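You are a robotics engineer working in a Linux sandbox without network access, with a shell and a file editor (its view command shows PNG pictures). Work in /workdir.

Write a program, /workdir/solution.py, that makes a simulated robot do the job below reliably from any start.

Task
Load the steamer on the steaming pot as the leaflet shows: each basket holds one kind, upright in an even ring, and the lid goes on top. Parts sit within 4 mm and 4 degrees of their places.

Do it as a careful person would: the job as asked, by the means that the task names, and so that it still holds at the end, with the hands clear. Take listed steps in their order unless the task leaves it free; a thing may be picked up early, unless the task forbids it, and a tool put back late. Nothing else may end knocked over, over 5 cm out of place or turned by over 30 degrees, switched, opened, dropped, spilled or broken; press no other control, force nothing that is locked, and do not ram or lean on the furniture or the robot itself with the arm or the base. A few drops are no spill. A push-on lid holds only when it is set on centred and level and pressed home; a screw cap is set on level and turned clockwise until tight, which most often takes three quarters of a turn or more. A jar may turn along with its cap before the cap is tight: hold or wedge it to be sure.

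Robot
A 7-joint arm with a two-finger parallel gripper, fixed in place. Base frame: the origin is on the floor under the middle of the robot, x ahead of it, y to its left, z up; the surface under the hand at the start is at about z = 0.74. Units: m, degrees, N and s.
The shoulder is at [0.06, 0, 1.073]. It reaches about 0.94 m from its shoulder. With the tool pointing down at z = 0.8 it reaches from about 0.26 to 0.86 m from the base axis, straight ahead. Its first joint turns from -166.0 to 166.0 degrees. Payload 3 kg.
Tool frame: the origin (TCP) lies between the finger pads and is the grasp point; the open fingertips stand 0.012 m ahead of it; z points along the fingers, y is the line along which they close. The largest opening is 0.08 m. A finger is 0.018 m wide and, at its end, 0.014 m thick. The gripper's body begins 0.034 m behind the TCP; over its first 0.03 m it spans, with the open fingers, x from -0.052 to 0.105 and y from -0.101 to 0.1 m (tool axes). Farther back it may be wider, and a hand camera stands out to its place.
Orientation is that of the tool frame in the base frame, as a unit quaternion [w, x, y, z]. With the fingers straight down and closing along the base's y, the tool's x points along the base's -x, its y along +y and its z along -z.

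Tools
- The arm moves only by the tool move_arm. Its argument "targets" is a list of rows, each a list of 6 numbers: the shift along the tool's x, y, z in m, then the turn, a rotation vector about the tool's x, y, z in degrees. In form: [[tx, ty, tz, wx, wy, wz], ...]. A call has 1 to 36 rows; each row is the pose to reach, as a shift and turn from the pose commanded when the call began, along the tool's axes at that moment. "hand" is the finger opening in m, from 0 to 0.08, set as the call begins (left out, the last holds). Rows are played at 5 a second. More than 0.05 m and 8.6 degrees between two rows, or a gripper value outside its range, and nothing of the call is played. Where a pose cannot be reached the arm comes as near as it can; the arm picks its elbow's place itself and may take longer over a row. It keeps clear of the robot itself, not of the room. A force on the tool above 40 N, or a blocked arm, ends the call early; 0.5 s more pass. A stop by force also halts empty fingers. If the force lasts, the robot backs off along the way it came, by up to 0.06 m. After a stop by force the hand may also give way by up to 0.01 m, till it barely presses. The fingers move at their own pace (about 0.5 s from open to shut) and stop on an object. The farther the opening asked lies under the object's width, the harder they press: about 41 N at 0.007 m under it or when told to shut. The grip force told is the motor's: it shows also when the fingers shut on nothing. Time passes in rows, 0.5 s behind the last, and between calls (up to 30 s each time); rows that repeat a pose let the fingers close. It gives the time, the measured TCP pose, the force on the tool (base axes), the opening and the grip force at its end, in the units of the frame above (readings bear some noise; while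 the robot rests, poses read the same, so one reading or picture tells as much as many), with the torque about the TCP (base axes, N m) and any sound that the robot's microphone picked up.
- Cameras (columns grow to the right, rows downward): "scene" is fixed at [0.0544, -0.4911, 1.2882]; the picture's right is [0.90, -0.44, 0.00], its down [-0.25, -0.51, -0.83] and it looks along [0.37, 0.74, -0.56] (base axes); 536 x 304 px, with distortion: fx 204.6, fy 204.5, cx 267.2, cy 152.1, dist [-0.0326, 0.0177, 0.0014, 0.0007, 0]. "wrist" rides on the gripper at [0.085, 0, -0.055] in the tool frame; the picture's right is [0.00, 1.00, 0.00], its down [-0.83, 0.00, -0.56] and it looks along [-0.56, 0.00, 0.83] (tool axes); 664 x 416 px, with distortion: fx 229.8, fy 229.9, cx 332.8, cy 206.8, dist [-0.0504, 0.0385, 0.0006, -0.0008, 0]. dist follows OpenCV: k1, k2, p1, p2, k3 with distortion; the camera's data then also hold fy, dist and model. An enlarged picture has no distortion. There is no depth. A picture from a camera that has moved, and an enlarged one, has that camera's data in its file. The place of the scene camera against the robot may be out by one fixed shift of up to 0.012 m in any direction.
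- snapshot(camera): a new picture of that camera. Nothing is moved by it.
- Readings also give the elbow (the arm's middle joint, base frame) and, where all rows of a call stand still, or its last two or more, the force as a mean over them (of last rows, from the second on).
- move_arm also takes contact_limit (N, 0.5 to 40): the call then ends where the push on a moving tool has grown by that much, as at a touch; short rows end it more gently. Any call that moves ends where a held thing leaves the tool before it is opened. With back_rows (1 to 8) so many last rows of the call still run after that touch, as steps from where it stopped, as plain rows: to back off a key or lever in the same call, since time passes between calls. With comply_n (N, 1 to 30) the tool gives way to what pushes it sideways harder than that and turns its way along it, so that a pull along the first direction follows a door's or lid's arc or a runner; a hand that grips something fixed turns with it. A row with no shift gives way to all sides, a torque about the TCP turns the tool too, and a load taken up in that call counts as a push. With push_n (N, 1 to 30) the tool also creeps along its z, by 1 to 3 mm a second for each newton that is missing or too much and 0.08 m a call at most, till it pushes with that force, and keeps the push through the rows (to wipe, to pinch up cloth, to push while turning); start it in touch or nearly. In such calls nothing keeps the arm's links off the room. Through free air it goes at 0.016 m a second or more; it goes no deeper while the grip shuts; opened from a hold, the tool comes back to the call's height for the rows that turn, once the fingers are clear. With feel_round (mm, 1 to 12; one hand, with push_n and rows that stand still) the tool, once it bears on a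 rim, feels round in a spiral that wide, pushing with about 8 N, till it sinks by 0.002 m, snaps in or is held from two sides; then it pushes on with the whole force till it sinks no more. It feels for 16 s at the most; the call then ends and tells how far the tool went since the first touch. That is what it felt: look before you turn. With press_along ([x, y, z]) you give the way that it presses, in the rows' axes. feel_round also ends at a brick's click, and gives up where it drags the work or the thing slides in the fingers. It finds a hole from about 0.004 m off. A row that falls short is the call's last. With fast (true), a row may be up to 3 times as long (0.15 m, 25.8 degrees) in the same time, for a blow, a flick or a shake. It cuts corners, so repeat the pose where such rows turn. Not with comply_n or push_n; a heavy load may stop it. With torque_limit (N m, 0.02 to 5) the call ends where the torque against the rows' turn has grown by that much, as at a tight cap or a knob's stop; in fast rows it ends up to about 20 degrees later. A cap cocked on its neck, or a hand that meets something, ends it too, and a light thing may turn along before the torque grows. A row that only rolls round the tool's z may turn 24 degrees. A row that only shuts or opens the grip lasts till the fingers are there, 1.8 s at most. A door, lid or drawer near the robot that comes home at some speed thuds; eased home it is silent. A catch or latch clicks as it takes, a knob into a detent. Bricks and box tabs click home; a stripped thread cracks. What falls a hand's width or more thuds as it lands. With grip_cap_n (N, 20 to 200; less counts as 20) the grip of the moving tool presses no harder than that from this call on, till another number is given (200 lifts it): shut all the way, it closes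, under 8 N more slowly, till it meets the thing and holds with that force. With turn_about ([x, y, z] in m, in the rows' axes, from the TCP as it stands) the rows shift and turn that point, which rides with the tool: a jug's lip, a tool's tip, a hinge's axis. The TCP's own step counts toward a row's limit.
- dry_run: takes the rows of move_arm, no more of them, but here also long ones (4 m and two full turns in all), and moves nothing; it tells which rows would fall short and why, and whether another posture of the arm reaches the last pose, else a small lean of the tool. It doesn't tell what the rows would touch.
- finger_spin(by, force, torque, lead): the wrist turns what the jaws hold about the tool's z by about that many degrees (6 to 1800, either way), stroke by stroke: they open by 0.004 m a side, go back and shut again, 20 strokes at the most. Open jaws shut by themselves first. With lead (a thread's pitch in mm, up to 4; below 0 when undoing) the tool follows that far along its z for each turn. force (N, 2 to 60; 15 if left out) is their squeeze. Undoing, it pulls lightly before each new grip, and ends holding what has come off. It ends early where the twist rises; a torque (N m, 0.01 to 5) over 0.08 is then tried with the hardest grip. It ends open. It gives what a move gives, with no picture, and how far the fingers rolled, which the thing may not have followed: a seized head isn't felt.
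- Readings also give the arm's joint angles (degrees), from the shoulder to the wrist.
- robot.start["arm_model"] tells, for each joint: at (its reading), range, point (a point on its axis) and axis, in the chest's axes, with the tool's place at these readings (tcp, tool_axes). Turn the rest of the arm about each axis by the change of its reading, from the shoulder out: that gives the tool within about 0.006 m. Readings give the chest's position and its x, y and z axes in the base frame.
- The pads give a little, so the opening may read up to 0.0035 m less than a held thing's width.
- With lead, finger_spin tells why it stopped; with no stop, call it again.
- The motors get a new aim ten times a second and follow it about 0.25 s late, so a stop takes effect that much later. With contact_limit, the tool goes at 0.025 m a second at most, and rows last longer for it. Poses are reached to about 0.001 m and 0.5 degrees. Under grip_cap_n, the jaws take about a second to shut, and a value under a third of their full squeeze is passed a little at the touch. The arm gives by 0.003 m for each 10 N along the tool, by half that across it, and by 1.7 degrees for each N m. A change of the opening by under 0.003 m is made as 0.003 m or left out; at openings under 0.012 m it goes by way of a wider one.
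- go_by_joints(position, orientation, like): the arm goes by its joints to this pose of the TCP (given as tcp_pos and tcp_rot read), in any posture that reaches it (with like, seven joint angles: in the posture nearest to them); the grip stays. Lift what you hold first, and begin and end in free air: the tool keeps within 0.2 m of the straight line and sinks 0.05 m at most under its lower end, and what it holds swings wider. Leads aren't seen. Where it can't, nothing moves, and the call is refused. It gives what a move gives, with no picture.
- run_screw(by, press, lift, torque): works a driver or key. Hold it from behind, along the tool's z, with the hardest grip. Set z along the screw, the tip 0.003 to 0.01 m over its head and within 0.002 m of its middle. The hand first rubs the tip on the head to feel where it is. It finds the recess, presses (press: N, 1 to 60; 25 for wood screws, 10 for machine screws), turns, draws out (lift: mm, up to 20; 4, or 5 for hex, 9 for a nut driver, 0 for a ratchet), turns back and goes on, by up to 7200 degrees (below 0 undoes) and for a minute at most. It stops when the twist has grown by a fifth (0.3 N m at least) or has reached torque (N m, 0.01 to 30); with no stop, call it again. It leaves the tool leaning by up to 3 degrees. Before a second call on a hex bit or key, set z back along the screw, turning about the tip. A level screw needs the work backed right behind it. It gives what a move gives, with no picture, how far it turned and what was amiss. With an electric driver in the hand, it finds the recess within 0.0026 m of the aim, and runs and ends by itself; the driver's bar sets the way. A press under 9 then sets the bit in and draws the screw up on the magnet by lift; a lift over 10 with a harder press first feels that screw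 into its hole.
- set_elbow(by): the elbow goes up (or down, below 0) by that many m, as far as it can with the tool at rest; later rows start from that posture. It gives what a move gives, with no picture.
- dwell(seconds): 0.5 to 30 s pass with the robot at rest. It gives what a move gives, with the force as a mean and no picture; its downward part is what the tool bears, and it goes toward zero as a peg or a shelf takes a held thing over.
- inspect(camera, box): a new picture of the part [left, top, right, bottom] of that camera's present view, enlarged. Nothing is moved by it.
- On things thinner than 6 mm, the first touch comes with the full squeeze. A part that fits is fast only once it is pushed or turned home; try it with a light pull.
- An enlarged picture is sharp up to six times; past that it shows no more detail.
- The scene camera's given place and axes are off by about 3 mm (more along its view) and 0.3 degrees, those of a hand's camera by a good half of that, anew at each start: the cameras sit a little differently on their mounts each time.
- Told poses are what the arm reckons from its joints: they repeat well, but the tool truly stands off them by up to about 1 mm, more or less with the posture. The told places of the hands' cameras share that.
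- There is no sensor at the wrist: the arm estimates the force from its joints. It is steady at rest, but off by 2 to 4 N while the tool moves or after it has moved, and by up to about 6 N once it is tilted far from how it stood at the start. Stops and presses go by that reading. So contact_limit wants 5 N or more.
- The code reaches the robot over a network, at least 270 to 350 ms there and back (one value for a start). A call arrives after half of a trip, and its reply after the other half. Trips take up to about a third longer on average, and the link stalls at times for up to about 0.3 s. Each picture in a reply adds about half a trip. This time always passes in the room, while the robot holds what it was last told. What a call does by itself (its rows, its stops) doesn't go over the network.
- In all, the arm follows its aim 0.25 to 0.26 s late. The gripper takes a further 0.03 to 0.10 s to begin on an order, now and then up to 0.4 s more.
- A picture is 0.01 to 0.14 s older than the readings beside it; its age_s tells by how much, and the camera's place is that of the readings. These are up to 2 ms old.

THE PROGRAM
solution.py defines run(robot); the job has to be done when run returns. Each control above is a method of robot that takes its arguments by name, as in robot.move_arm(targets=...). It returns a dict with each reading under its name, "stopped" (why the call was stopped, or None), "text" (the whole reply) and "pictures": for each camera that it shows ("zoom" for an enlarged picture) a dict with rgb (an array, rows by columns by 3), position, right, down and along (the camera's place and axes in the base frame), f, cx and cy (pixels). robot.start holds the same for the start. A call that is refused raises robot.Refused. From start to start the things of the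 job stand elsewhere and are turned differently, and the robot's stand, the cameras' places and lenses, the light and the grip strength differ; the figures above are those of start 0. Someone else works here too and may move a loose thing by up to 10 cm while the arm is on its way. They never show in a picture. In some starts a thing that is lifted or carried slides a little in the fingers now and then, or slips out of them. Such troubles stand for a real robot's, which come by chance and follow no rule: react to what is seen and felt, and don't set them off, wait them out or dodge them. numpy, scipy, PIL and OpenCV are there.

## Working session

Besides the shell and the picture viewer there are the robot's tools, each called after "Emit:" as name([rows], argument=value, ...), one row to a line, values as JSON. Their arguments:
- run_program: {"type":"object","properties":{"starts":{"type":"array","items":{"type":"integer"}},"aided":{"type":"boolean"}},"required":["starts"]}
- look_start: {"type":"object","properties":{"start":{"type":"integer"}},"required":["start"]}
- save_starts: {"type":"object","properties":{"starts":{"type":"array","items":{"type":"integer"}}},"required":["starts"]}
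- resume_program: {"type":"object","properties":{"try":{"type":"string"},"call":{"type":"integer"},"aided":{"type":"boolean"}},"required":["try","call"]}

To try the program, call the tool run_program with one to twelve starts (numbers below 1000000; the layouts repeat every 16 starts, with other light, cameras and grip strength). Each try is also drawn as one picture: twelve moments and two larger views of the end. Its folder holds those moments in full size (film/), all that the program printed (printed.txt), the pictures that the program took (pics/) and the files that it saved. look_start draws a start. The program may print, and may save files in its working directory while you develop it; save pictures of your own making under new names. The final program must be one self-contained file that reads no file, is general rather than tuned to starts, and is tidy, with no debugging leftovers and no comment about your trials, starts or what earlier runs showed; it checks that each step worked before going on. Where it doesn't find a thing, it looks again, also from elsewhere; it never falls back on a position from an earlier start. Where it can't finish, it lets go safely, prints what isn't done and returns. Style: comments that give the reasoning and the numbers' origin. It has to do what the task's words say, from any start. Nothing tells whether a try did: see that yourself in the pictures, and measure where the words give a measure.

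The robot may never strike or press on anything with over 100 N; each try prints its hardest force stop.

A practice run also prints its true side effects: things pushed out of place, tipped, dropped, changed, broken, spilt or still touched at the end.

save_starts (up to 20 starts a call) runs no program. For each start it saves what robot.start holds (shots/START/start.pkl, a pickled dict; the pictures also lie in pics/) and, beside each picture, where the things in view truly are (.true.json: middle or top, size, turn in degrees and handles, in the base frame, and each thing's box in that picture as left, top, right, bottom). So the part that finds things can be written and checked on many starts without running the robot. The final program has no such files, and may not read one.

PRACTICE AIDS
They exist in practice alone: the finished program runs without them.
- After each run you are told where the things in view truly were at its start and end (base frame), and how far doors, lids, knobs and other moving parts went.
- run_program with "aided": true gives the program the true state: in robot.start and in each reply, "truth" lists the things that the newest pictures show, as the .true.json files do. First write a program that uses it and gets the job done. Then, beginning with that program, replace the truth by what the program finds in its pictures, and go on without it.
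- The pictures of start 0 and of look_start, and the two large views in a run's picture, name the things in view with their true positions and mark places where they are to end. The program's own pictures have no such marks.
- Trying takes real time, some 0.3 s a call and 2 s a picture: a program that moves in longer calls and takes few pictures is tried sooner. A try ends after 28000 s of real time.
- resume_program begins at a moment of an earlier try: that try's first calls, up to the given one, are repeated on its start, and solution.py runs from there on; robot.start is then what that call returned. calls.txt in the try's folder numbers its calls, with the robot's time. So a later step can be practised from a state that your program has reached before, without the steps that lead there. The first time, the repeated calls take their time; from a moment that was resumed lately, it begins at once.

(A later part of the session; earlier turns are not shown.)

```bash
cd /workdir && cut -c1-520 runs/011_start2/dev.txt | head -70
```

```text
  80.5 c40 p18 SURVEY h 739.4 mount [-3.1  0.9  1.5] pot [345.7 449.6 739.4] tilt 0.0 turn -43.0  | err [-0.3  0.6 -0.6] true tilt 0 yaw -43.0 
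   l(-36,644)0.87 b(120,520)0.84 b(248,672)0.79 b(124,828)0.72 w(448,264)0.79 w(480,192)0.78 w(320,216)0.71 w(504,364)0.70 g(528,124)0.84 g(632,208)0.83 g(192,356)0.78 g(760,228)0.72 y(696,304)0.74 y(556,424)0.72 y(400,324)0.70 y(380,176)0.66 y(464,96)0.54 42099
 100.2 c46 p20 measure green  [188.3 358.3 738.6] tilt 0.0 turn 0.0 ag 1.00  | err [-0.7  0.3 -0.9] true tilt 0 yaw 44.0
 115.8 c50 p21  confirm [ 0.1 -0.7 -0.1] ag 1.00
 119.4 c52 p22  confirm [-0.2  0.2 -0.1] ag 1.00
 122.9 c54 p22  took [188.7 359.1 754.1 246.2 -10.    0. ] open 52 gap 34.5 F 2.5 mid [-0.2  0.   3.1] J [70.2, 11.9, -0.1, 151.0, 1.8, 26.9, -177.9]
 137.3 c60 p22  let go [552.6 272.4 767.2 208.9 -10.    0. ] green  [552.  272.7 752. ] tilt 0.8 turn 0.0  | err [ 0.2 -0.2  2.5] true tilt 0 yaw 7.0
 143.3 c64 p24 measure yellow [401.9 326.2 749.5] tilt 0.1 turn 0.0 ag 0.99  | err [-0.1  0.2 -0. ] true tilt 0 yaw -84.0
 147.6 c67 p25  confirm [-0.5 -0.2  0.2] ag 0.99
 151.2 c69 p26  confirm [-0.1  0.4 -0.5] ag 1.00
 155.6 c71 p26  took [402.1 325.6 768.4 112.4  -5.    0. ] open 45 gap 28.1 F 0.1 mid [-0.3 -0.   5.2] J [70.6, 18.2, -24.4, 142.0, 32.4, 22.5, -95.2]
 166.1 c76 p26  let go [616.4 351.4 770.2 122.3  -5.    0. ] yellow [614.9 351.9 751.4] tilt 0.8 turn 0.0 
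 175.9 c80 p28 measure basket [125.9 518.  739.3] tilt 0.2 turn 32.1 ag 0.97  | err [-0.1  0.9 -0.7] true tilt 0 yaw 32.0
 180.4 c83 p29  confirm [-0.8  0.4 -0.3] ag 0.87
 184.1 c85 p30  confirm [-0.1  0.3 -0.2] ag 0.59
 187.9 c87 p30  took [ 51.3 531.  780.3 260.    0.2   0. ] open 30 gap 4.9 F 24.5 mid [ 0.1 75.8 15.9] J [101.6, 21.5, -9.9, 130.8, 8.2, 28.1, -174.7]
 191.4 c89 p31  held: mid [ 3.5 84.2 21.1] axis [ -1.9  -3.5 -57.2] basket [352.1 440.6 815.1] tilt 4.1 turn -34.8 ag 0.57 F 24.0  | err [ 1.9 -7.8 -5.9] true tilt 0 yaw -40.0
 199.3 c94 p31  let go [347.5 532.4 842.8 176.9  -1.9  -3.5] basket [346.8 449.3 792.5] tilt 0.4 turn -34.8  | err [ 1.6 -7.6 -4.5] true tilt 6 yaw -48.0
 209.2 c100 p33 measure basket [344.9 459.4 796.1] tilt 5.1 turn -47.6 ag 0.95  | err [ 0.1 -0.1 -1. ] true tilt 6 yaw -48.0
 213.8 c103 p34  confirm [-0.6  0.5 -0.2] ag 0.84
 217.6 c105 p35  confirm [ 0.1 -0.1 -0.7] ag 0.57
 221.4 c107 p35  took [296.6 513.5 842.4  39.9  -2.9   4.2] open 30 gap 6.1 F 24.1 mid [ -0.2 -76.1  16. ] J [94.1, 18.7, -28.9, 127.1, 20.6, 34.0, 10.0]
 222.8 c109 p36  held: mid [  4.9 -81.   17.6] axis [ -4.4   3.  -57.1] basket [345.1 440.7 818.7] tilt 5.5 turn -48.2 ag 0.59 F 24.4  | err [-0.2 -7.7 -3.4] true tilt 1 yaw -43.0
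 230.8 c114 p36  let go [286.8 503.9 838.7  49.7  -4.4   3. ] basket [346.3 449.4 792.2] tilt 0.3 turn -48.2  | err [ 0.3 -7.4 -4.8] true tilt 6 yaw -37.0
 238.3 c118 p38 measure basket [346.8 459.9 796.1] tilt 6.0 turn -36.7 ag 0.86  | err [ 0.1  0.1 -1. ] true tilt 6 yaw -37.0
 242.6 c121 p39  confirm [ 0.5  0.4 -0.7] ag 0.84
 246.3 c123 p40  confirm [ 0.3 -0.2  0.1] ag 0.58
 250.1 c125 p40  took [345.7 531.1 844.5 179.9   1.5  -5.8] open 30 gap 6.4 F 24.4 mid [ 0.5 75.9 16. ] J [79.3, 21.6, -17.9, 120.8, 14.2, 33.6, -128.6]
 251.4 c127 p41  held: mid [-2.3 70.8 24.3] axis [ -0.3   6.2 -57. ] basket [344.4 458.  812.7] tilt 6.3 turn -48.7 ag 0.50 F 23.8  | err [-1.2  4.9 -9.5] true tilt 1 yaw -43.0
 259.2 c132 p41  let go [348.6 522.7 833.1 179.6  -0.2   6.2] basket [346.1 449.1 790.7] tilt 0.2 turn -48.7  | err [-0.8  4.1 -5.3] true tilt 4 yaw -37.0
 266.6 c136 p43 measure basket [347.9 443.4 795.9] tilt 3.8 turn -37.2 ag 0.95  | err [ 0.4  0.1 -0.2] true tilt 4 yaw -37.0
 270.8 c139 p44  confirm [-0.1 -0.6 -0.6] ag 0.82
 274.6 c141 p45  confirm [-1.2  0.2 -0.5] ag 0.55
 278.4 c143 p45  took [395.8 388.1 841.3  40.    1.6  -3.4] open 30 gap 5.2 F 23.8 mid [ 0.3 76.2 17.3] J [77.7, 13.3, -27.3, 132.6, 4.6, 38.3, 7.1]
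 279.7 c145 p46  held: mid [ 0.8 84.6 20.3] axis [ -3.2  -3.4 -57.1] basket [338.7 457.1 816. ] tilt 4.8 turn -39.2 ag 0.48 F 23.8  | err [-8.   4.7 -5.1] true tilt 1 yaw -46.0
 287.6 c150 p46  let go [387.3 377.5 841.9  30.4  -3.2  -3.4] basket [345.1 451.5 793.3] tilt 0.4 turn -39.2  | err [-7.9  4.3 -3.7] true tilt 6 yaw -50.0
 294.8 c154 p48 measure basket [356.4 445.8 796.3] tilt 6.4 turn -50.2 ag 0.97  | err [ 0.5 -0.1 -0.8] true tilt 6 yaw -50.0
 299.3 c157 p49  confirm [-0.1 -0.  -1.1] ag 0.81
 302.9 c159 p50  confirm [-0.3 -0.1 -0.4] ag 0.58
 306.9 c161 p50  took [338.9 372.8 838.6 170.1   6.3   1.2] open 30 gap 5.8 F 23.7 mid [  0.6 -75.4  17.3] J [67.6, 4.6, -12.8, 144.9, -10.7, 30.0, -105.8]
 308.2 c163 p51  held: mid [  6.5 -84.7  19. ] axis [ -3.6   4.4 -57. ] basket [353.5 461.  817.6] tilt 5.5 turn -44.6 ag 0.54 F 23.8  | err [ 3.7  8.9 -3.6] true tilt 1 yaw -45.0
 316.2 c168 p51  let go [338.8 366.8 842.4 178.6  -3.6   4.4] basket [345.9 450.1 792.5] tilt 0.6 turn -44.6  | err [ 3.6  8.1 -4.5] true tilt 7 yaw -43.0
 316.2 c168 p51 SETBACK the basket will not sit true ag 0.54
 344.9 c182 p56 STOP fell short goal [ 305.5 -503.3 1120.   -64.    22.     0. ] at [ 304.9 -501.6 1122.8  -64.1   22.     0.1] [-19.6, 23.0, -54.4, 88.0, 14.6, 100.4, -11.4] [-1.7, 0.9, -0.2] "time: 344.9\ntcp_pos: [0.3049, -0.5016, 1.1228]\ntcp_rot: [-0.161, 0.521, 0.832, 0.102]\nforce: [-1.7, 0.9, -0.2]\nwrist_torque: [-0.22, -0.14, -0.09]\nfinger_gap: 0.0148\ngrip_force: 0.1\njoint angles: [-19.6, 23.0, -54.4, 88.0, 14.6, 100.4, -11.4]\nelbow: [0.1951, -0.1191, 1.3451]\njoints allow a turn about the tool's z of
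 344.9 c182 p56 SETBACK the arm stopped: fell short ag 0.54
 361.4 c191 p59 STOP fell short goal [ 615.8   68.2 1120.     7.    22.     0. ] at [ 614.5   67.7 1117.1    6.7   22.3   -0.2] [26.3, 16.5, -22.5, 88.7, 4.8, 98.4, -3.7] [-1.1, 2.3, 0.1] "time: 361.4\ntcp_pos: [0.6145, 0.0677, 1.1171]\ntcp_rot: [-0.193, -0.058, 0.979, -0.013]\nforce: [-1.1, 2.3, 0.1]\nwrist_torque: [-0.41, -0.17, 0.27]\nfinger_gap: 0.0148\ngrip_force: 0.0\njoint angles: [26.3, 16.5, -22.5, 88.7, 4.8, 98.4, -3.7]\nelbow: [0.22, 0.0441, 1.354]\njoints allow a turn about the tool's z of: [160.0, -210
 361.4 c191 p59 SETBACK the arm stopped: fell short ag 0.54
 391.1 c205 p64 STOP fell short goal [ 233.  -532.6 1120.   -72.    22.     0. ] at [ 236.3 -533.5 1119.1  -71.7   22.2    0.4] [-26.9, 24.8, -55.9, 87.1, 16.3, 100.8, -12.6] [-1.9, 0.5, 0.2] "time: 391.1\ntcp_pos: [0.2363, -0.5335, 1.1191]\ntcp_rot: [-0.154, 0.575, 0.795, 0.115]\nforce: [-1.9, 0.5, 0.2]\nwrist_torque: [-0.17, -0.16, 0.07]\nfinger_gap: 0.0148\ngrip_force: 0.1\njoint angles: [-26.9, 24.8, -55.9, 87.1, 16.3, 100.8, -12.6]\nelbow: [0.1851, -0.1401, 1.3401]\njoints allow a turn about the tool's z of: [
 391.1 c205 p64 SETBACK the arm stopped: fell short ag 0.54
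 403.4 c212 p66 STOP fell short goal [ 619.9   -9.8 1120.    -1.    22.     0. ] at [ 618.7   -9.6 1117.1   -1.    22.3   -0.3] [22.4, 17.0, -27.3, 88.7, 5.9, 98.5, -4.7] [-0.6, 2.2, -0.3] "time: 403.4\ntcp_pos: [0.6187, -0.0096, 1.1171]\ntcp_rot: [-0.193, 0.008, 0.981, -0.001]\nforce: [-0.6, 2.2, -0.3]\nwrist_torque: [-0.33, 0.02, 0.2]\nfinger_gap: 0.0148\ngrip_force: 0.0\njoint angles: [22.4, 17.0, -27.3, 88.7, 5.9, 98.5, -4.7]\nelbow: [0.225, 0.0272, 1.354]\njoints allow a turn about the tool's z of: [160.0, -21
 403.4 c212 p66 SETBACK the arm stopped: fell short ag 0.54
 457.8 c240 p78 SETBACK the pot is not in the pictures ag 0.54
 515.8 c268 p90 SETBACK the pot is not in the pictures ag 0.54
 574.1 c296 p102 SETBACK the pot is not in the pictures ag 0.54
 632.1 c324 p114 SETBACK the pot is not in the pictures ag 0.54
 689.8 c352 p126 SETBACK the pot is not in the pictures ag 0.54
 724.3 c366 p131 STOP fell short goal [ 108.8 -557.9 1120.   -85.    22.     0. ] at [ 106.2 -556.9 1119.4  -85.3   22.     0. ] [-61.4, 16.8, -27.9, 88.7, 6.1, 98.4, -4.9] [-0.3, 2.3, 1.1] "time: 724.3\ntcp_pos: [0.1062, -0.5569, 1.1194]\ntcp_rot: [-0.14, 0.665, 0.722, 0.129]\nforce: [-0.3, 2.3, 1.1]\nwrist_torque: [-0.35, -0.04, 0.0]\nfinger_gap: 0.0148\ngrip_force: 0.0\njoint angles: [-61.4, 16.8, -27.9, 88.7, 6.1, 98.4, -4.9]\nelbow: [0.1029, -0.1599, 1.354]\njoints allow a turn about the tool's z of: [160.0, -
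 724.3 c366 p131 SETBACK the arm stopped: fell short ag 0.54
 744.5 c377 p135 STOP fell short goal [ 449.   402.8 1120.    46.    22.     0. ] at [ 447.3  404.2 1122.6   46.3   21.9    0.1] [17.0, 18.0, 34.5, 88.0, -7.8, 99.1, 6.1] [0.5, 1.1, 0.2] "time: 744.5\ntcp_pos: [0.4473, 0.4042, 1.1226]\ntcp_rot: [-0.175, -0.386, 0.903, -0.074]\nforce: [0.5, 1.1, 0.2]\nwrist_torque: [-0.22, -0.01, 0.03]\nfinger_gap: 0.0148\ngrip_force: 0.1\njoint angles: [17.0, 18.0, 34.5, 88.0, -7.8, 99.1, 6.1]\nelbow: [0.201, 0.0918, 1.353]\njoints allow a turn about the tool's z of: [110.0, -250.0
 744.5 c377 p135 SETBACK the arm stopped: fell short ag 0.54
 795.4 c404 p147 SETBACK the pot is not in the pictures ag 0.54
 825.6 c416 p151 STOP fell short goal [ 404.8 -441.3 1120.   -52.    22.     0. ] at [ 438.1 -391.4 1120.3  -45.9   21.8    0.3] [-163.7, -45.3, 91.8, 90.4, 35.4, 107.9, -28.3] [-0.2, 1.2, -0.1] 'time: 825.6\ntcp_pos: [0.4381, -0.3914, 1.1203]\ntcp_rot: [-0.173, 0.383, 0.904, 0.076]\nforce: [-0.2, 1.2, -0.1]\nwrist_torque: [-0.27, -0.03, 0.09]\nfinger_gap: 0.0148\ngrip_force: 0.1\njoint angles: [-163.7, -45.3, 91.8, 90.4, 35.4, 107.9, -28.3]\nelbow: [0.3001, -0.016, 1.2939]\nout of reach, approached as far as the a
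 825.6 c416 p151 SETBACK the arm stopped: fell short ag 0.54
 827.1 c417 p151 STOP fell short goal [ 445.7 -399.5 1148.2  -45.9   21.8    0.3] at [ 439.3 -391.2 1122.6  -46.    21.4   -0.2] [-163.4, -43.8, 92.7, 90.4, 34.0, 107.0, -27.1] [-0.1, 1.2, 0.5] 'time: 827.1\ntcp_pos: [0.4393, -0.3912, 1.1226]\ntcp_rot: [-0.172, 0.384, 0.905, 0.071]\nforce: [-0.1, 1.2, 0.5]\nwrist_torque: [-0.32, 0.02, 0.03]\nfinger_gap: 0.0148\ngrip_force: 0.1\njoint angles: [-163.4, -43.8, 92.7, 90.4, 34.0, 107.0, -27.1]\nelbow: [0.2959, -0.0162, 1.2989]\nout of reach, approached as far as the arm
 829.4 c419 p151 STOP fell short goal [ 242.3 -529.5 1120.   -71.    22.     0. ] at [ 437.3 -392.5 1119.7  -46.    21.4   -0.2] [-163.5, -43.8, 92.8, 90.8, 33.9, 106.6, -27.4] [-0.2, 1.6, 0.9] 'time: 829.4\ntcp_pos: [0.4373, -0.3925, 1.1197]\ntcp_rot: [-0.172, 0.384, 0.905, 0.071]\nforce: [-0.2, 1.6, 0.9]\nwrist_torque: [-0.33, 0.0, 0.07]\nfinger_gap: 0.0148\ngrip_force: 0.0\njoint angles: [-163.5, -43.8, 92.8, 90.8, 33.9, 106.6, -27.4]\nelbow: [0.296, -0.0161, 1.298]\nout of reach, approached as far as the arm ca
 829.4 c419 p151 SETBACK the arm stopped: fell short ag 0.54
 830.6 c420 p151 STOP fell short goal [ 445.  -400.3 1147.6  -46.    21.4   -0.2] at [ 438.3 -392.5 1122.1  -46.    21.4   -0.2] [-163.7, -43.7, 92.8, 90.4, 33.9, 106.9, -27.2] [-0.2, 0.9, 0.1] 'time: 830.6\ntcp_pos: [0.4383, -0.3925, 1.1221]\ntcp_rot: [-0.172, 0.384, 0.905, 0.071]\nforce: [-0.2, 0.9, 0.1]\nwrist_torque: [-0.32, -0.05, 0.16]\nfinger_gap: 0.0148\ngrip_force: 0.0\njoint angles: [-163.7, -43.7, 92.8, 90.4, 33.9, 106.9, -27.2]\nelbow: [0.2958, -0.017, 1.299]\nout of reach, approached as far as the arm 
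 833.2 c422 p151 STOP fell short goal [  60. -560. 1120.  -90.   22.    0.] at [ 406.5 -405.1 1119.7  -49.6   21.2    0.2] [-163.7, -39.4, 93.0, 94.5, 30.8, 103.9, -25.3] [-1.5, 0.9, 2.0] 'time: 833.2\ntcp_pos: [0.4065, -0.4051, 1.1197]\ntcp_rot: [-0.166, 0.413, 0.892, 0.079]\nforce: [-1.5, 0.9, 2.0]\nwrist_torque: [-0.11, -0.3, -0.09]\nfinger_gap: 0.0148\ngrip_force: 0.1\njoint angles: [-163.7, -39.4, 93.0, 94.5, 30.8, 103.9, -25.3]\nelbow: [0.279, -0.022, 1.3139]\nout of reach, approached as far as the arm can: r
 833.2 c422 p151 SETBACK the arm stopped: fell short ag 0.54
 834.3 c423 p151 STOP fell short goal [ 413.4 -413.4 1147.7  -49.6   21.2    0.2] at [ 407.4 -404.7 1122.9  -49.5   21.2    0.1] [-163.9, -39.4, 93.0, 93.9, 30.7, 104.3, -25.2] [-2.0, 3.1, 1.5] 'time: 834.3\ntcp_pos: [0.4074, -0.4047, 1.1229]\ntcp_rot: [-0.167, 0.412, 0.893, 0.078]\nforce: [-2.0, 3.1, 1.5]\nwrist_torque: [-0.47, -0.27, 0.1]\nfinger_gap: 0.0148\ngrip_force: 0.0\njoint angles: [-163.9, -39.4, 93.0, 93.9, 30.7, 104.3, -25.2]\nelbow: [0.279, -0.022, 1.3139]\nout of reach, approached as far as the arm c
```

```bash
cd /workdir && cut -c1-420 runs/011_start4/dev.txt | head -110
```

```text
  77.7 c40 p18 SURVEY h 740.3 mount [-0.9 -0.9  2.1] pot [320.8 399.4 740.3] tilt 0.0 turn -46.6  | err [-0.2  0.4  0.3] true tilt 0 yaw -46.0 
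   l(-76,656)0.93 b(240,596)0.87 b(76,484)0.69 b(184,836)0.67 w(408,56)0.83 w(368,116)0.78 w(480,276)0.78 w(260,224)0.72 g(620,252)0.94 g(556,320)0.94 g(356,192)0.91 g(184,328)0.82 y(452,108)0.91 y(544,184)0.82 y(540,100)0.79 y(316,144)0.74 y(672,432)0.65 58620
  94.7 c46 p20 measure white  [265.9 219.5 741.8] tilt 25.3 turn 0.0 ag 0.78  | err [-2.   0.2  0.3] true tilt 0 yaw -43.0
 109.8 c50 p21  confirm [ 0.4 -0.   0.1] ag 0.89
 113.2 c52 p22 SETBACK the white bun is not where it was ag 0.31
 202.8 c98 p41 SURVEY h 740.1 mount [-0.9 -0.9  2.2] pot [320.7 399.3 740.1] tilt 0.0 turn -46.0  | err [-0.3  0.3  0.1] true tilt 0 yaw -46.0 
   l(-76,656)0.90 b(240,596)0.87 b(68,484)0.80 b(184,840)0.66 w(408,56)0.80 w(480,276)0.77 w(368,112)0.75 w(260,224)0.32 w(1096,-100)0.51 g(620,252)0.92 g(556,320)0.92 g(356,192)0.91 g(184,328)0.79 y(452,108)0.87 y(540,100)0.82 y(544,184)0.82 y(316,144)0.71 y(672,428)0.55 y(1096,-620)0.51 73339
 219.9 c104 p43 measure green  [181.2 324.2 739.5] tilt 0.0 turn 0.0 ag 1.00  | err [-0.8  0.2  0. ] true tilt 0 yaw -52.0
 219.9 c104 p43 SETBACK the hand has no room at a green dumpling ag 1.00
 312.8 c148 p61 SURVEY h 740.0 mount [-1.  -0.9  2.2] pot [320.8 399.3 740. ] tilt 0.0 turn -46.6  | err [-0.2  0.3 -0. ] true tilt 0 yaw -46.0 
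   l(-68,656)0.92 b(236,596)0.86 b(180,840)0.81 b(64,484)0.72 w(408,56)0.80 w(480,276)0.77 w(368,112)0.76 w(256,224)0.32 g(620,252)0.93 g(556,320)0.92 g(360,192)0.91 g(184,324)0.48 y(452,108)0.86 y(544,184)0.83 y(540,100)0.79 y(320,140)0.78 y(672,432)0.63 66660
 329.9 c154 p63 measure white  [261.5 219.2 740.4] tilt 0.1 turn 0.0 ag 0.83  | err [0.4 0.2 0.4] true tilt 0 yaw -43.0
 336.2 c158 p64  confirm [ 0.4  0.2 -0. ] ag 1.00
 339.6 c160 p65  confirm [ 0.1  0.4 -0.6] ag 0.88
 343.1 c162 p65  took [261.8 219.4 756.4  32.4   5.    0. ] open 56 gap 37.6 F 1.6 mid [0.4 0.  3. ] J [3.6, 2.0, 42.5, 169.4, 0.4, 14.0, 13.2]
 353.7 c167 p65  let go [448.6 192.3 769.   26.3   5.    0. ] white  [448.7 191.5 751.8] tilt 0.6 turn 0.0  | err [1.6 0.6 1.8] true tilt 0 yaw -49.0
 366.6 c173 p67 measure basket [242.7 593.2 740.4] tilt 0.1 turn -48.1 ag 0.98  | err [-0.3  0.1  0.4] true tilt 0 yaw -48.0
 373.1 c177 p68  confirm [-0.3  0.4 -0.6] ag 0.88
 376.7 c179 p69  confirm [-0.  -0.1 -0.4] ag 0.79
 380.3 c181 p69  took [194.  651.1 781.4 220.    0.1  -0. ] open 30 gap 6.0 F 35.1 mid [-1.  76.6 18.5] J [58.3, 40.9, 22.5, 99.3, -21.0, 44.0, -129.0]
 383.4 c183 p70  held: mid [-5.3 76.  20.9] axis [ -0.6  -0.3 -57.3] basket [316.8 396.2 817.9] tilt 0.5 turn -42.6 ag 0.64 F 34.9  | err [-5.4 -4.9 -2.1] true tilt 1 yaw -45.0
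 388.2 c186 p70 STOP stopped in row 4: the force on the tool changed by as much as was asked; the commanded pose now lies on the row's line, as far along as the tool got goal [279.6 461.9 837.  216.9  -0.6  -0.4] at [280.  463.4 843.1 216.8  -0.3   0.3] [39.4, 19.0, 23.8, 134.2, -15.6, 29.6, -141.1] [-1.9, -0.4, 1.0] "time: 388.2\ntcp_pos: [0.28, 0.4634, 0.8431]\ntcp_rot: [0.003, 0.949, 0.316, -0.002]\nforce: [-1.9, 
 388.2 c186 p70 SETBACK the arm stopped: stopped in row 4: the force on the tool changed by as much as was asked; the commanded pose now lies on the row's line, as far along as the tool got ag 0.64
 397.0 c190 p70 STOP fell short goal [195.3 651.7 780.2 220.1   0.5   0.6] at [193.9 652.1 783.  220.3  -0.1   0.2] [58.8, 46.7, 21.6, 97.6, -24.5, 40.7, -127.3] [-3.5, -0.2, 4.6] "time: 397.0\ntcp_pos: [0.1939, 0.6521, 0.783]\ntcp_rot: [0.002, 0.939, 0.345, 0.0]\nforce: [-3.5, -0.2, 4.6]\nwrist_torque: [-0.17, -0.32, 0.18]\nfinger_gap: 0.006\ngrip_force: 35.3\njoint angles: [58.8, 46.7, 21.6, 97.6, -24.5, 40.7, -127
 397.0 c190 p70 SETBACK the arm stopped: fell short ag 0.64
 406.4 c196 p70  let go [193.7 651.6 781.4 220.    0.1  -0. ] basket [238.6 590.2 737.5] tilt 0.8 turn -42.6  | err [-5.8 -4.8 -2.5] true tilt 0 yaw -46.0
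 412.6 c198 p70 STOP fell short goal [ 176.4  547.8 1120.    78.    22.     0. ] at [ 185.5  601.5 1118.7  154.6   10.    -0.8] [58.8, 12.3, 24.8, 96.5, -15.4, 75.3, -67.2] [-2.5, -0.5, 0.2] "time: 412.6\ntcp_pos: [0.1855, 0.6015, 1.1187]\ntcp_rot: [0.012, 0.972, -0.218, 0.087]\nforce: [-2.5, -0.5, 0.2]\nwrist_torque: [0.06, -0.16, 0.07]\nfinger_gap: 0.015\ngrip_force: 0.1\njoint angles: [58.8, 12.3, 24.8, 96.5, -15.
 412.6 c198 p70 SETBACK the arm stopped: fell short ag 0.64
 433.2 c209 p74 STOP fell short goal [ 540.  -288.4 1120.   -31.    22.     0. ] at [ 541.9 -287.6 1123.1  -30.8   22.3   -0.2] [-1.5, 18.6, -34.9, 87.2, 8.1, 99.7, -6.5] [-1.9, 2.5, 0.0] "time: 433.2\ntcp_pos: [0.5419, -0.2876, 1.1231]\ntcp_rot: [-0.187, 0.26, 0.946, 0.05]\nforce: [-1.9, 2.5, 0.0]\nwrist_torque: [-0.16, -0.12, 0.05]\nfinger_gap: 0.015\ngrip_force: 0.1\njoint angles: [-1.5, 18.6, -34.9, 87.2, 8.1, 99
 433.2 c209 p74 SETBACK the arm stopped: fell short ag 0.64
 455.5 c220 p78 STOP fell short goal [ 489.  360. 1120.   40.   22.    0.] at [ 490.4  359.6 1116.6   39.7   22.1   -0.4] [39.4, 15.7, 0.8, 88.4, -0.4, 98.0, 0.4] [-1.0, 0.8, -0.3] "time: 455.5\ntcp_pos: [0.4904, 0.3596, 1.1166]\ntcp_rot: [-0.179, -0.334, 0.923, -0.068]\nforce: [-1.0, 0.8, -0.3]\nwrist_torque: [-0.02, -0.04, 0.12]\nfinger_gap: 0.015\ngrip_force: 0.1\njoint angles: [39.4, 15.7, 0.8, 88.4, -0.4, 98.0, 
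 455.5 c220 p78 SETBACK the arm stopped: fell short ag 0.64
 537.8 c263 p96 SURVEY h 740.0 mount [-0.9 -1.   2.3] pot [320.9 399.4 740. ] tilt 0.0 turn -46.5  | err [-0.1  0.4  0. ] true tilt 0 yaw -46.0 
   b(244,596)0.91 l(-76,656)0.90 b(68,484)0.77 b(184,836)0.64 w(444,192)0.82 w(408,56)0.80 w(480,276)0.80 w(368,112)0.78 w(1096,-104)0.56 g(620,252)0.93 g(556,320)0.92 g(356,192)0.91 g(184,328)0.51 y(452,108)0.87 y(540,100)0.79 y(544,184)0.78 y(316,144)0.74 y(668,428)0.62 79864
 547.5 c268 p98 measure basket [243.8 594.6 740.1] tilt 0.1 turn -46.1 ag 0.96  | err [-0.3 -0.4  0.1] true tilt 0 yaw -46.0
 552.6 c271 p99  confirm [-0.7  0.2 -0.5] ag 0.88
 556.1 c273 p100  confirm [ 0.1  0.4 -0.6] ag 0.76
 559.7 c275 p100  took [169.2 607.7 781.   80.   -0.   -0.1] open 30 gap 6.3 F 35.1 mid [ -0.  -75.9  17.1] J [62.4, 33.2, 17.9, 111.6, -15.8, 37.7, 10.2]
 562.8 c277 p101  held: mid [ -0.5 -75.3  17.2] axis [ -0.4  -0.7 -57.3] basket [319.7 399.6 821.1] tilt 0.9 turn -47.0 ag 0.69 F 35.1  | err [-0.  -0.2  0.1] true tilt 1 yaw -46.0
 570.4 c282 p101  let go [246.4 411.9 833.6  80.   -0.4  -0.7] basket [320.5 399.7 792.1] tilt 0.1 turn -47.0  | err [-0.5  0.8  0.1] true tilt 0 yaw -46.0
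 577.7 c286 p103 measure basket [321.6 399.5 792.3] tilt 0.8 turn -45.8 ag 0.91  | err [0.2 0.5 0.3] true tilt 0 yaw -46.0
 577.7 c286 p103 STACKED [ 0.7  0.2 52.3] turn 0.8
 585.2 c290 p105 measure basket [320.9 399.1 791.9] tilt 0.3 turn -45.8 ag 0.98  | err [ 0.   0.1 -0.1] true tilt 0 yaw -46.0
 585.2 c290 p105 RING 
 592.5 c294 p107 measure white  [480.4 275.4 750.4] tilt 0.1 turn 0.0 ag 0.83  | err [0.4 0.4 0.4] true tilt 0 yaw -102.0
 595.9 c297 p108  confirm [ 0.2 -0.2  0. ] ag 1.00
 599.3 c299 p109  confirm [ 0.2 -0.2 -0.4] ag 0.88
 602.9 c301 p109  took [480.4 275.4 766.4  -9.    0.    0. ] open 56 gap 36.7 F 2.9 mid [-0.6 -0.   2.3] J [29.0, 19.9, 3.8, 136.6, -3.3, 23.5, 44.8]
 606.3 c303 p110  held: mid [-2.3 -0.1  3.9] axis [  2.1  -1.5 -57.2] white  [363.  399.8 853.9] tilt 2.7 turn 0.0 ag 0.61 F 3.4  | err [ 2.4  0.4 -1.1] true tilt 0 yaw -94.0
 613.6 c307 p110  let go [359.6 398.7 824.   -0.7   0.    0. ] white  [362.8 398.8 806.4] tilt 2.7 turn 0.0  | err [2.2 0.3 2.4] true tilt 0 yaw -94.0
 620.6 c311 p112 measure basket [321.1 399.  792.3] tilt 0.2 turn -45.8 ag 0.96  | err [0.1 0.1 0.3] true tilt 0 yaw -46.0
 620.6 c311 p112 RING [-2.6  0.1 -0.1] t0
 627.5 c315 p114 measure white  [360.  398.7 804.3] tilt 0.1 turn 0.0 ag 0.58  | err [0.  0.7 0.3] true tilt 0 yaw -94.0
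 635.5 c318 p115  confirm [ 0.6  0.1 -0.2] ag 0.99
 639.0 c320 p116  confirm [ 0.7  0.  -0.4] ag 0.97
 642.5 c322 p116  took [359.6 398.7 820.3   4.3  -5.    0. ] open 48 gap 37.4 F 2.7 mid [-1.2 -0.   2.8] J [45.1, 10.7, 8.1, 140.4, -12.4, 26.1, 59.8]
 643.6 c324 p117  held: mid [-2.   0.5  4.1] axis [ -1.   -1.7 -57.3] white  [359.4 399.6 854.7] tilt 4.5 turn 0.0 ag 0.76 F 2.1  | err [ 2.2  0.1 -1.3] true tilt 0 yaw -99.0
 651.0 c328 p117  let go [359.8 398.  824.7  -0.7  -5.    0. ] white  [363.6 398.7 806.8] tilt 4.5 turn 0.0  | err [2.4 0.2 2.8] true tilt 0 yaw -99.0
 658.3 c332 p119 measure basket [321.4 398.9 792.3] tilt 0.9 turn -45.8 ag 0.90  | err [0.1 0.2 0.3] true tilt 0 yaw -46.0
 658.3 c332 p119 RING [-2.4 -0.5 -0.8] t0
 665.0 c336 p121 measure white  [360.  398.1 804.1] tilt 0.1 turn 0.0 ag 0.57  | err [0.1 0.1 0.1] true tilt 0 yaw -99.0
 672.8 c339 p122  confirm [ 0.7 -0.2  0. ] ag 1.00
 676.2 c341 p123  confirm [ 1.4 -0.3 -0.5] ag 0.99
 679.8 c343 p123  took [359.6 398.1 820.1  -5.5  -5.    0. ] open 48 gap 36.6 F 3.4 mid [-1.9  0.   2.6] J [55.3, 10.7, -1.5, 140.2, -9.4, 26.5, 67.8]
 681.1 c345 p124  held: mid [-3.6  0.   4.9] axis [  0.7  -1.9 -57.3] white  [360.7 399.1 853.9] tilt 6.4 turn 0.0 ag 0.65 F 3.4  | err [ 4.1  0.6 -2.2] true tilt 0 yaw -94.0
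 688.5 c349 p124  let go [358.2 398.5 825.7  -0.6  -5.    0. ] white  [363.8 399.3 807. ] tilt 6.4 turn 0.0  | err [5.2 0.7 2.9] true tilt 0 yaw -94.0
 695.7 c353 p126 measure basket [321.1 398.8 792.5] tilt 0.6 turn -45.8 ag 0.95  | err [-0.   0.1  0.5] true tilt 0 yaw -46.0
 695.7 c353 p126 RING [-5.1  0.1 -0.6] t0
 702.3 c357 p128 SETBACK the white bun is not where it was ag 0.54
 713.1 c362 p129 STOP fell short goal [ 534.9  296.8 1120.    32.    22.     0. ] at [ 532.   294.9 1120.6   31.7   21.9   -0.2] [46.7, 15.2, -17.0, 89.3, 3.5, 98.0, -2.5] [-2.1, 0.9, 0.9] "time: 713.1\ntcp_pos: [0.532, 0.2949, 1.1206]\ntcp_rot: [-0.182, -0.268, 0.944, -0.053]\nforce: [-2.1, 0.9, 0.9]\nwrist_torque: [-0.06, -0.05, 0.25]\nfinger_gap: 0.0145\ngrip_force: 0.0\njoint angles: [46.7, 15.2, -17.0, 89.3, 3.5
 713.1 c362 p129 SETBACK the arm stopped: fell short ag 0.54
 734.7 c373 p133 STOP fell short goal [ 441.9 -409.6 1120.   -47.    22.     0. ] at [ 442.6 -409.7 1117.5  -46.5   22.3    0.6] [-5.5, 22.6, -50.8, 87.8, 14.0, 100.0, -11.3] [-2.9, 2.6, 2.3] "time: 734.7\ntcp_pos: [0.4426, -0.4097, 1.1175]\ntcp_rot: [-0.176, 0.388, 0.901, 0.081]\nforce: [-2.9, 2.6, 2.3]\nwrist_torque: [-0.36, -0.16, -0.05]\nfinger_gap: 0.0145\ngrip_force: 0.0\njoint angles: [-5.5, 22.6, -50.8, 87.8,
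 734.7 c373 p133 SETBACK the arm stopped: fell short ag 0.54
 750.7 c382 p136 STOP fell short goal [ 571.6  227.8 1120.    24.    22.     0. ] at [ 574.6  227.8 1116.3   23.6   22.    -0.6] [42.2, 17.1, -21.5, 87.9, 4.5, 98.3, -3.4] [-2.6, 0.5, 0.1] "time: 750.7\ntcp_pos: [0.5746, 0.2278, 1.1163]\ntcp_rot: [-0.186, -0.202, 0.961, -0.044]\nforce: [-2.6, 0.5, 0.1]\nwrist_torque: [0.02, -0.03, 0.15]\nfinger_gap: 0.0145\ngrip_force: 0.1\njoint angles: [42.2, 17.1, -21.5, 87.9, 4.5
 750.7 c382 p136 SETBACK the arm stopped: fell short ag 0.54
 807.0 c410 p148 SURVEY h 740.0 mount [-0.9 -1.   2.3] pot [320.9 399.4 740. ] tilt 0.0 turn -46.5  | err [-0.1  0.4  0. ] true tilt 0 yaw -46.0 
   b(180,848)0.91 l(-68,652)0.90 b(64,484)0.78 w(444,192)0.81 w(408,56)0.79 w(368,116)0.75 g(620,252)0.93 g(556,320)0.92 g(356,192)0.91 g(184,324)0.49 y(452,108)0.89 y(544,184)0.84 y(540,100)0.79 y(316,140)0.78 y(672,432)0.57 69983
 814.5 c414 p150 measure basket [320.9 399.1 791.8] tilt 0.6 turn -45.8 ag 0.93  | err [ 0.1  0.2 -0.2] true tilt 0 yaw -46.0
 814.5 c414 p150 RING [-4.9 -0.2  0.4] t0
 821.2 c418 p152 measure white  [357.3 398.5 804.4] tilt 0.1 turn 0.0 ag 0.60  | err [0.4 0.5 0.4] true tilt 0 yaw -94.0
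 828.6 c421 p153  confirm [ 0.3  0.  -0.1] ag 1.00
 832.2 c423 p154  confirm [ 1.2  0.  -0.6] ag 0.96
 835.7 c425 p154  took [357.4 398.5 820.4  -5.8   0.    0. ] open 48 gap 37.2 F 3.2 mid [-2.6 -0.   3.2] J [41.6, 11.5, 11.4, 138.0, -4.1, 30.9, 62.3]
 836.8 c427 p155  held: mid [-3.4  0.3  4.3] axis [  1.6  -1.5 -57.3] white  [361.9 400.  854.7] tilt 2.0 turn 0.0 ag 0.67 F 2.3  | err [ 2.5  0.6 -1.4] true tilt 0 yaw -89.0
 844.3 c431 p155  let go [358.5 398.4 824.1  -0.7   0.    0. ] white  [362.8 399.5 805. ] tilt 2.0 turn 0.0  | err [2.4 0.1 0.9] true tilt 0 yaw -89.0
 851.4 c435 p157 measure basket [321.2 398.7 792.4] tilt 1.0 turn -45.8 ag 0.85  | err [-0.   0.2  0.4] true tilt 0 yaw -46.0
 851.4 c435 p157 RING [-2.5  1.  -0.8] t0
 858.1 c439 p159 measure white  [360.2 399.6 804.4] tilt 0.1 turn 0.0 ag 0.58  | err [0.2 0.6 0.4] true tilt 0 yaw -89.0
 866.0 c442 p160  confirm [ 0.4  0.1 -0.3] ag 1.00
 869.3 c444 p161  confirm [ 1.5 -0.1 -0.6] ag 0.97
 872.9 c446 p161  took [359.8 399.6 820.4   3.6  -5.    0. ] open 48 gap 36.6 F 3.7 mid [-3.   0.   4.4] J [49.2, 10.6, 4.4, 140.3, -10.0, 26.3, 58.9]
 874.1 c448 p162  held: mid [-3.9  0.2  5.4] axis [ -1.7  -0.7 -57.3] white  [358.3 399.4 856. ] tilt 3.3 turn 0.0 ag 0.61 F 3.1  | err [ 3.4  0.1 -2.1] true tilt 0 yaw -93.0
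 881.7 c452 p162  let go [357.7 398.2 825.7  -0.5  -5.    0. ] white  [363.6 398.7 806.3] tilt 3.3 turn 0.0  | err [3.7 1.5 2.2] true tilt 0 yaw -93.0
 888.9 c456 p164 measure basket [321.2 398.6 792.4] tilt 1.1 turn -45.8 ag 0.85  | err [-0.   0.1  0.4] true tilt 0 yaw -46.0
 888.9 c456 p164 RING [-3.1 -0.7 -0.9] t0
 895.7 c460 p166 measure white  [359.4 397.6 804.3] tilt 0.1 turn 0.0 ag 0.57  | err [0.4 0.6 0.3] true tilt 0 yaw -93.0
 903.1 c463 p167  confirm [ 0.4 -0.  -0.4] ag 0.99
 906.6 c465 p168  confirm [ 0.8 -0.  -0.2] ag 0.99
 910.2 c467 p168  took [359.4 397.6 820.3  -5.    0.    0. ] open 48 gap 36.6 F 4.0 mid [-2.2 -0.   3.6] J [54.1, 11.3, -1.0, 138.0, 1.1, 30.6, 57.2]
 911.3 c469 p169  held: mid [-9.3  0.1 11.1] axis [  5.1  -6.5 -56.7] white  [369.6 400.7 849.4] tilt 8.3 turn 0.0 ag 0.68 F 3.7  | err [ 8.3 -0.2 -7.8] true tilt 0 yaw -89.0
 918.5 c473 p169  let go [352.8 398.3 832.9  -0.5   0.    0. ] white  [363.4 399.7 806.9] tilt 8.4 turn 0.0  | err [6.  0.9 2.7] true tilt 0 yaw -88.0
 925.4 c477 p171 measure basket [321.3 398.6 792.5] tilt 0.9 turn -45.8 ag 0.93  | err [0.1 0.  0.5] true tilt 0 yaw -46.0
 925.4 c477 p171 RING [-6.5 -0.8 -0.6] t0
 932.0 c481 p173 measure white  [355.8 397.6 804.5] tilt 0.1 turn 0.0 ag 0.61  | err [-0.2  0.6  0.5] true tilt 0 yaw -88.0
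 939.6 c484 p174  confirm [ 0.5 -0.  -0.3] ag 1.00
 943.0 c486 p175  confirm [ 1.4 -0.1 -0.4] ag 0.79
 946.5 c488 p175  took [355.4 397.7 820.4  -5.6  -5.    0. ] open 56 gap 37.2 F 2.3 mid [-3.1  0.   4. ] J [64.0, 10.3, -9.4, 140.6, -4.8, 26.8, 64.5]
 947.7 c490 p176  held: mid [-3.6 -0.1  5.5] axis [ -1.1  -1.4 -57.3] white  [357.9 399.6 855.5] tilt 3.8 turn 0.0 ag 0.67 F 2.4  | err [ 1.9  0.1 -1.5] true tilt 0 yaw -83.0
 954.9 c494 p176  let go [358.1 398.4 826.2  -0.5  -5.    0. ] white  [363.4 398.6 806.7] tilt 4.3 turn 0.0  | err [2.3 0.2 2.7] true tilt 0 yaw -83.0
 962.2 c498 p178 measure basket [321.4 398.8 792.5] tilt 0.9 turn -45.8 ag 0.91  | err [0.1 0.1 0.5] true tilt 0 yaw -46.0
```

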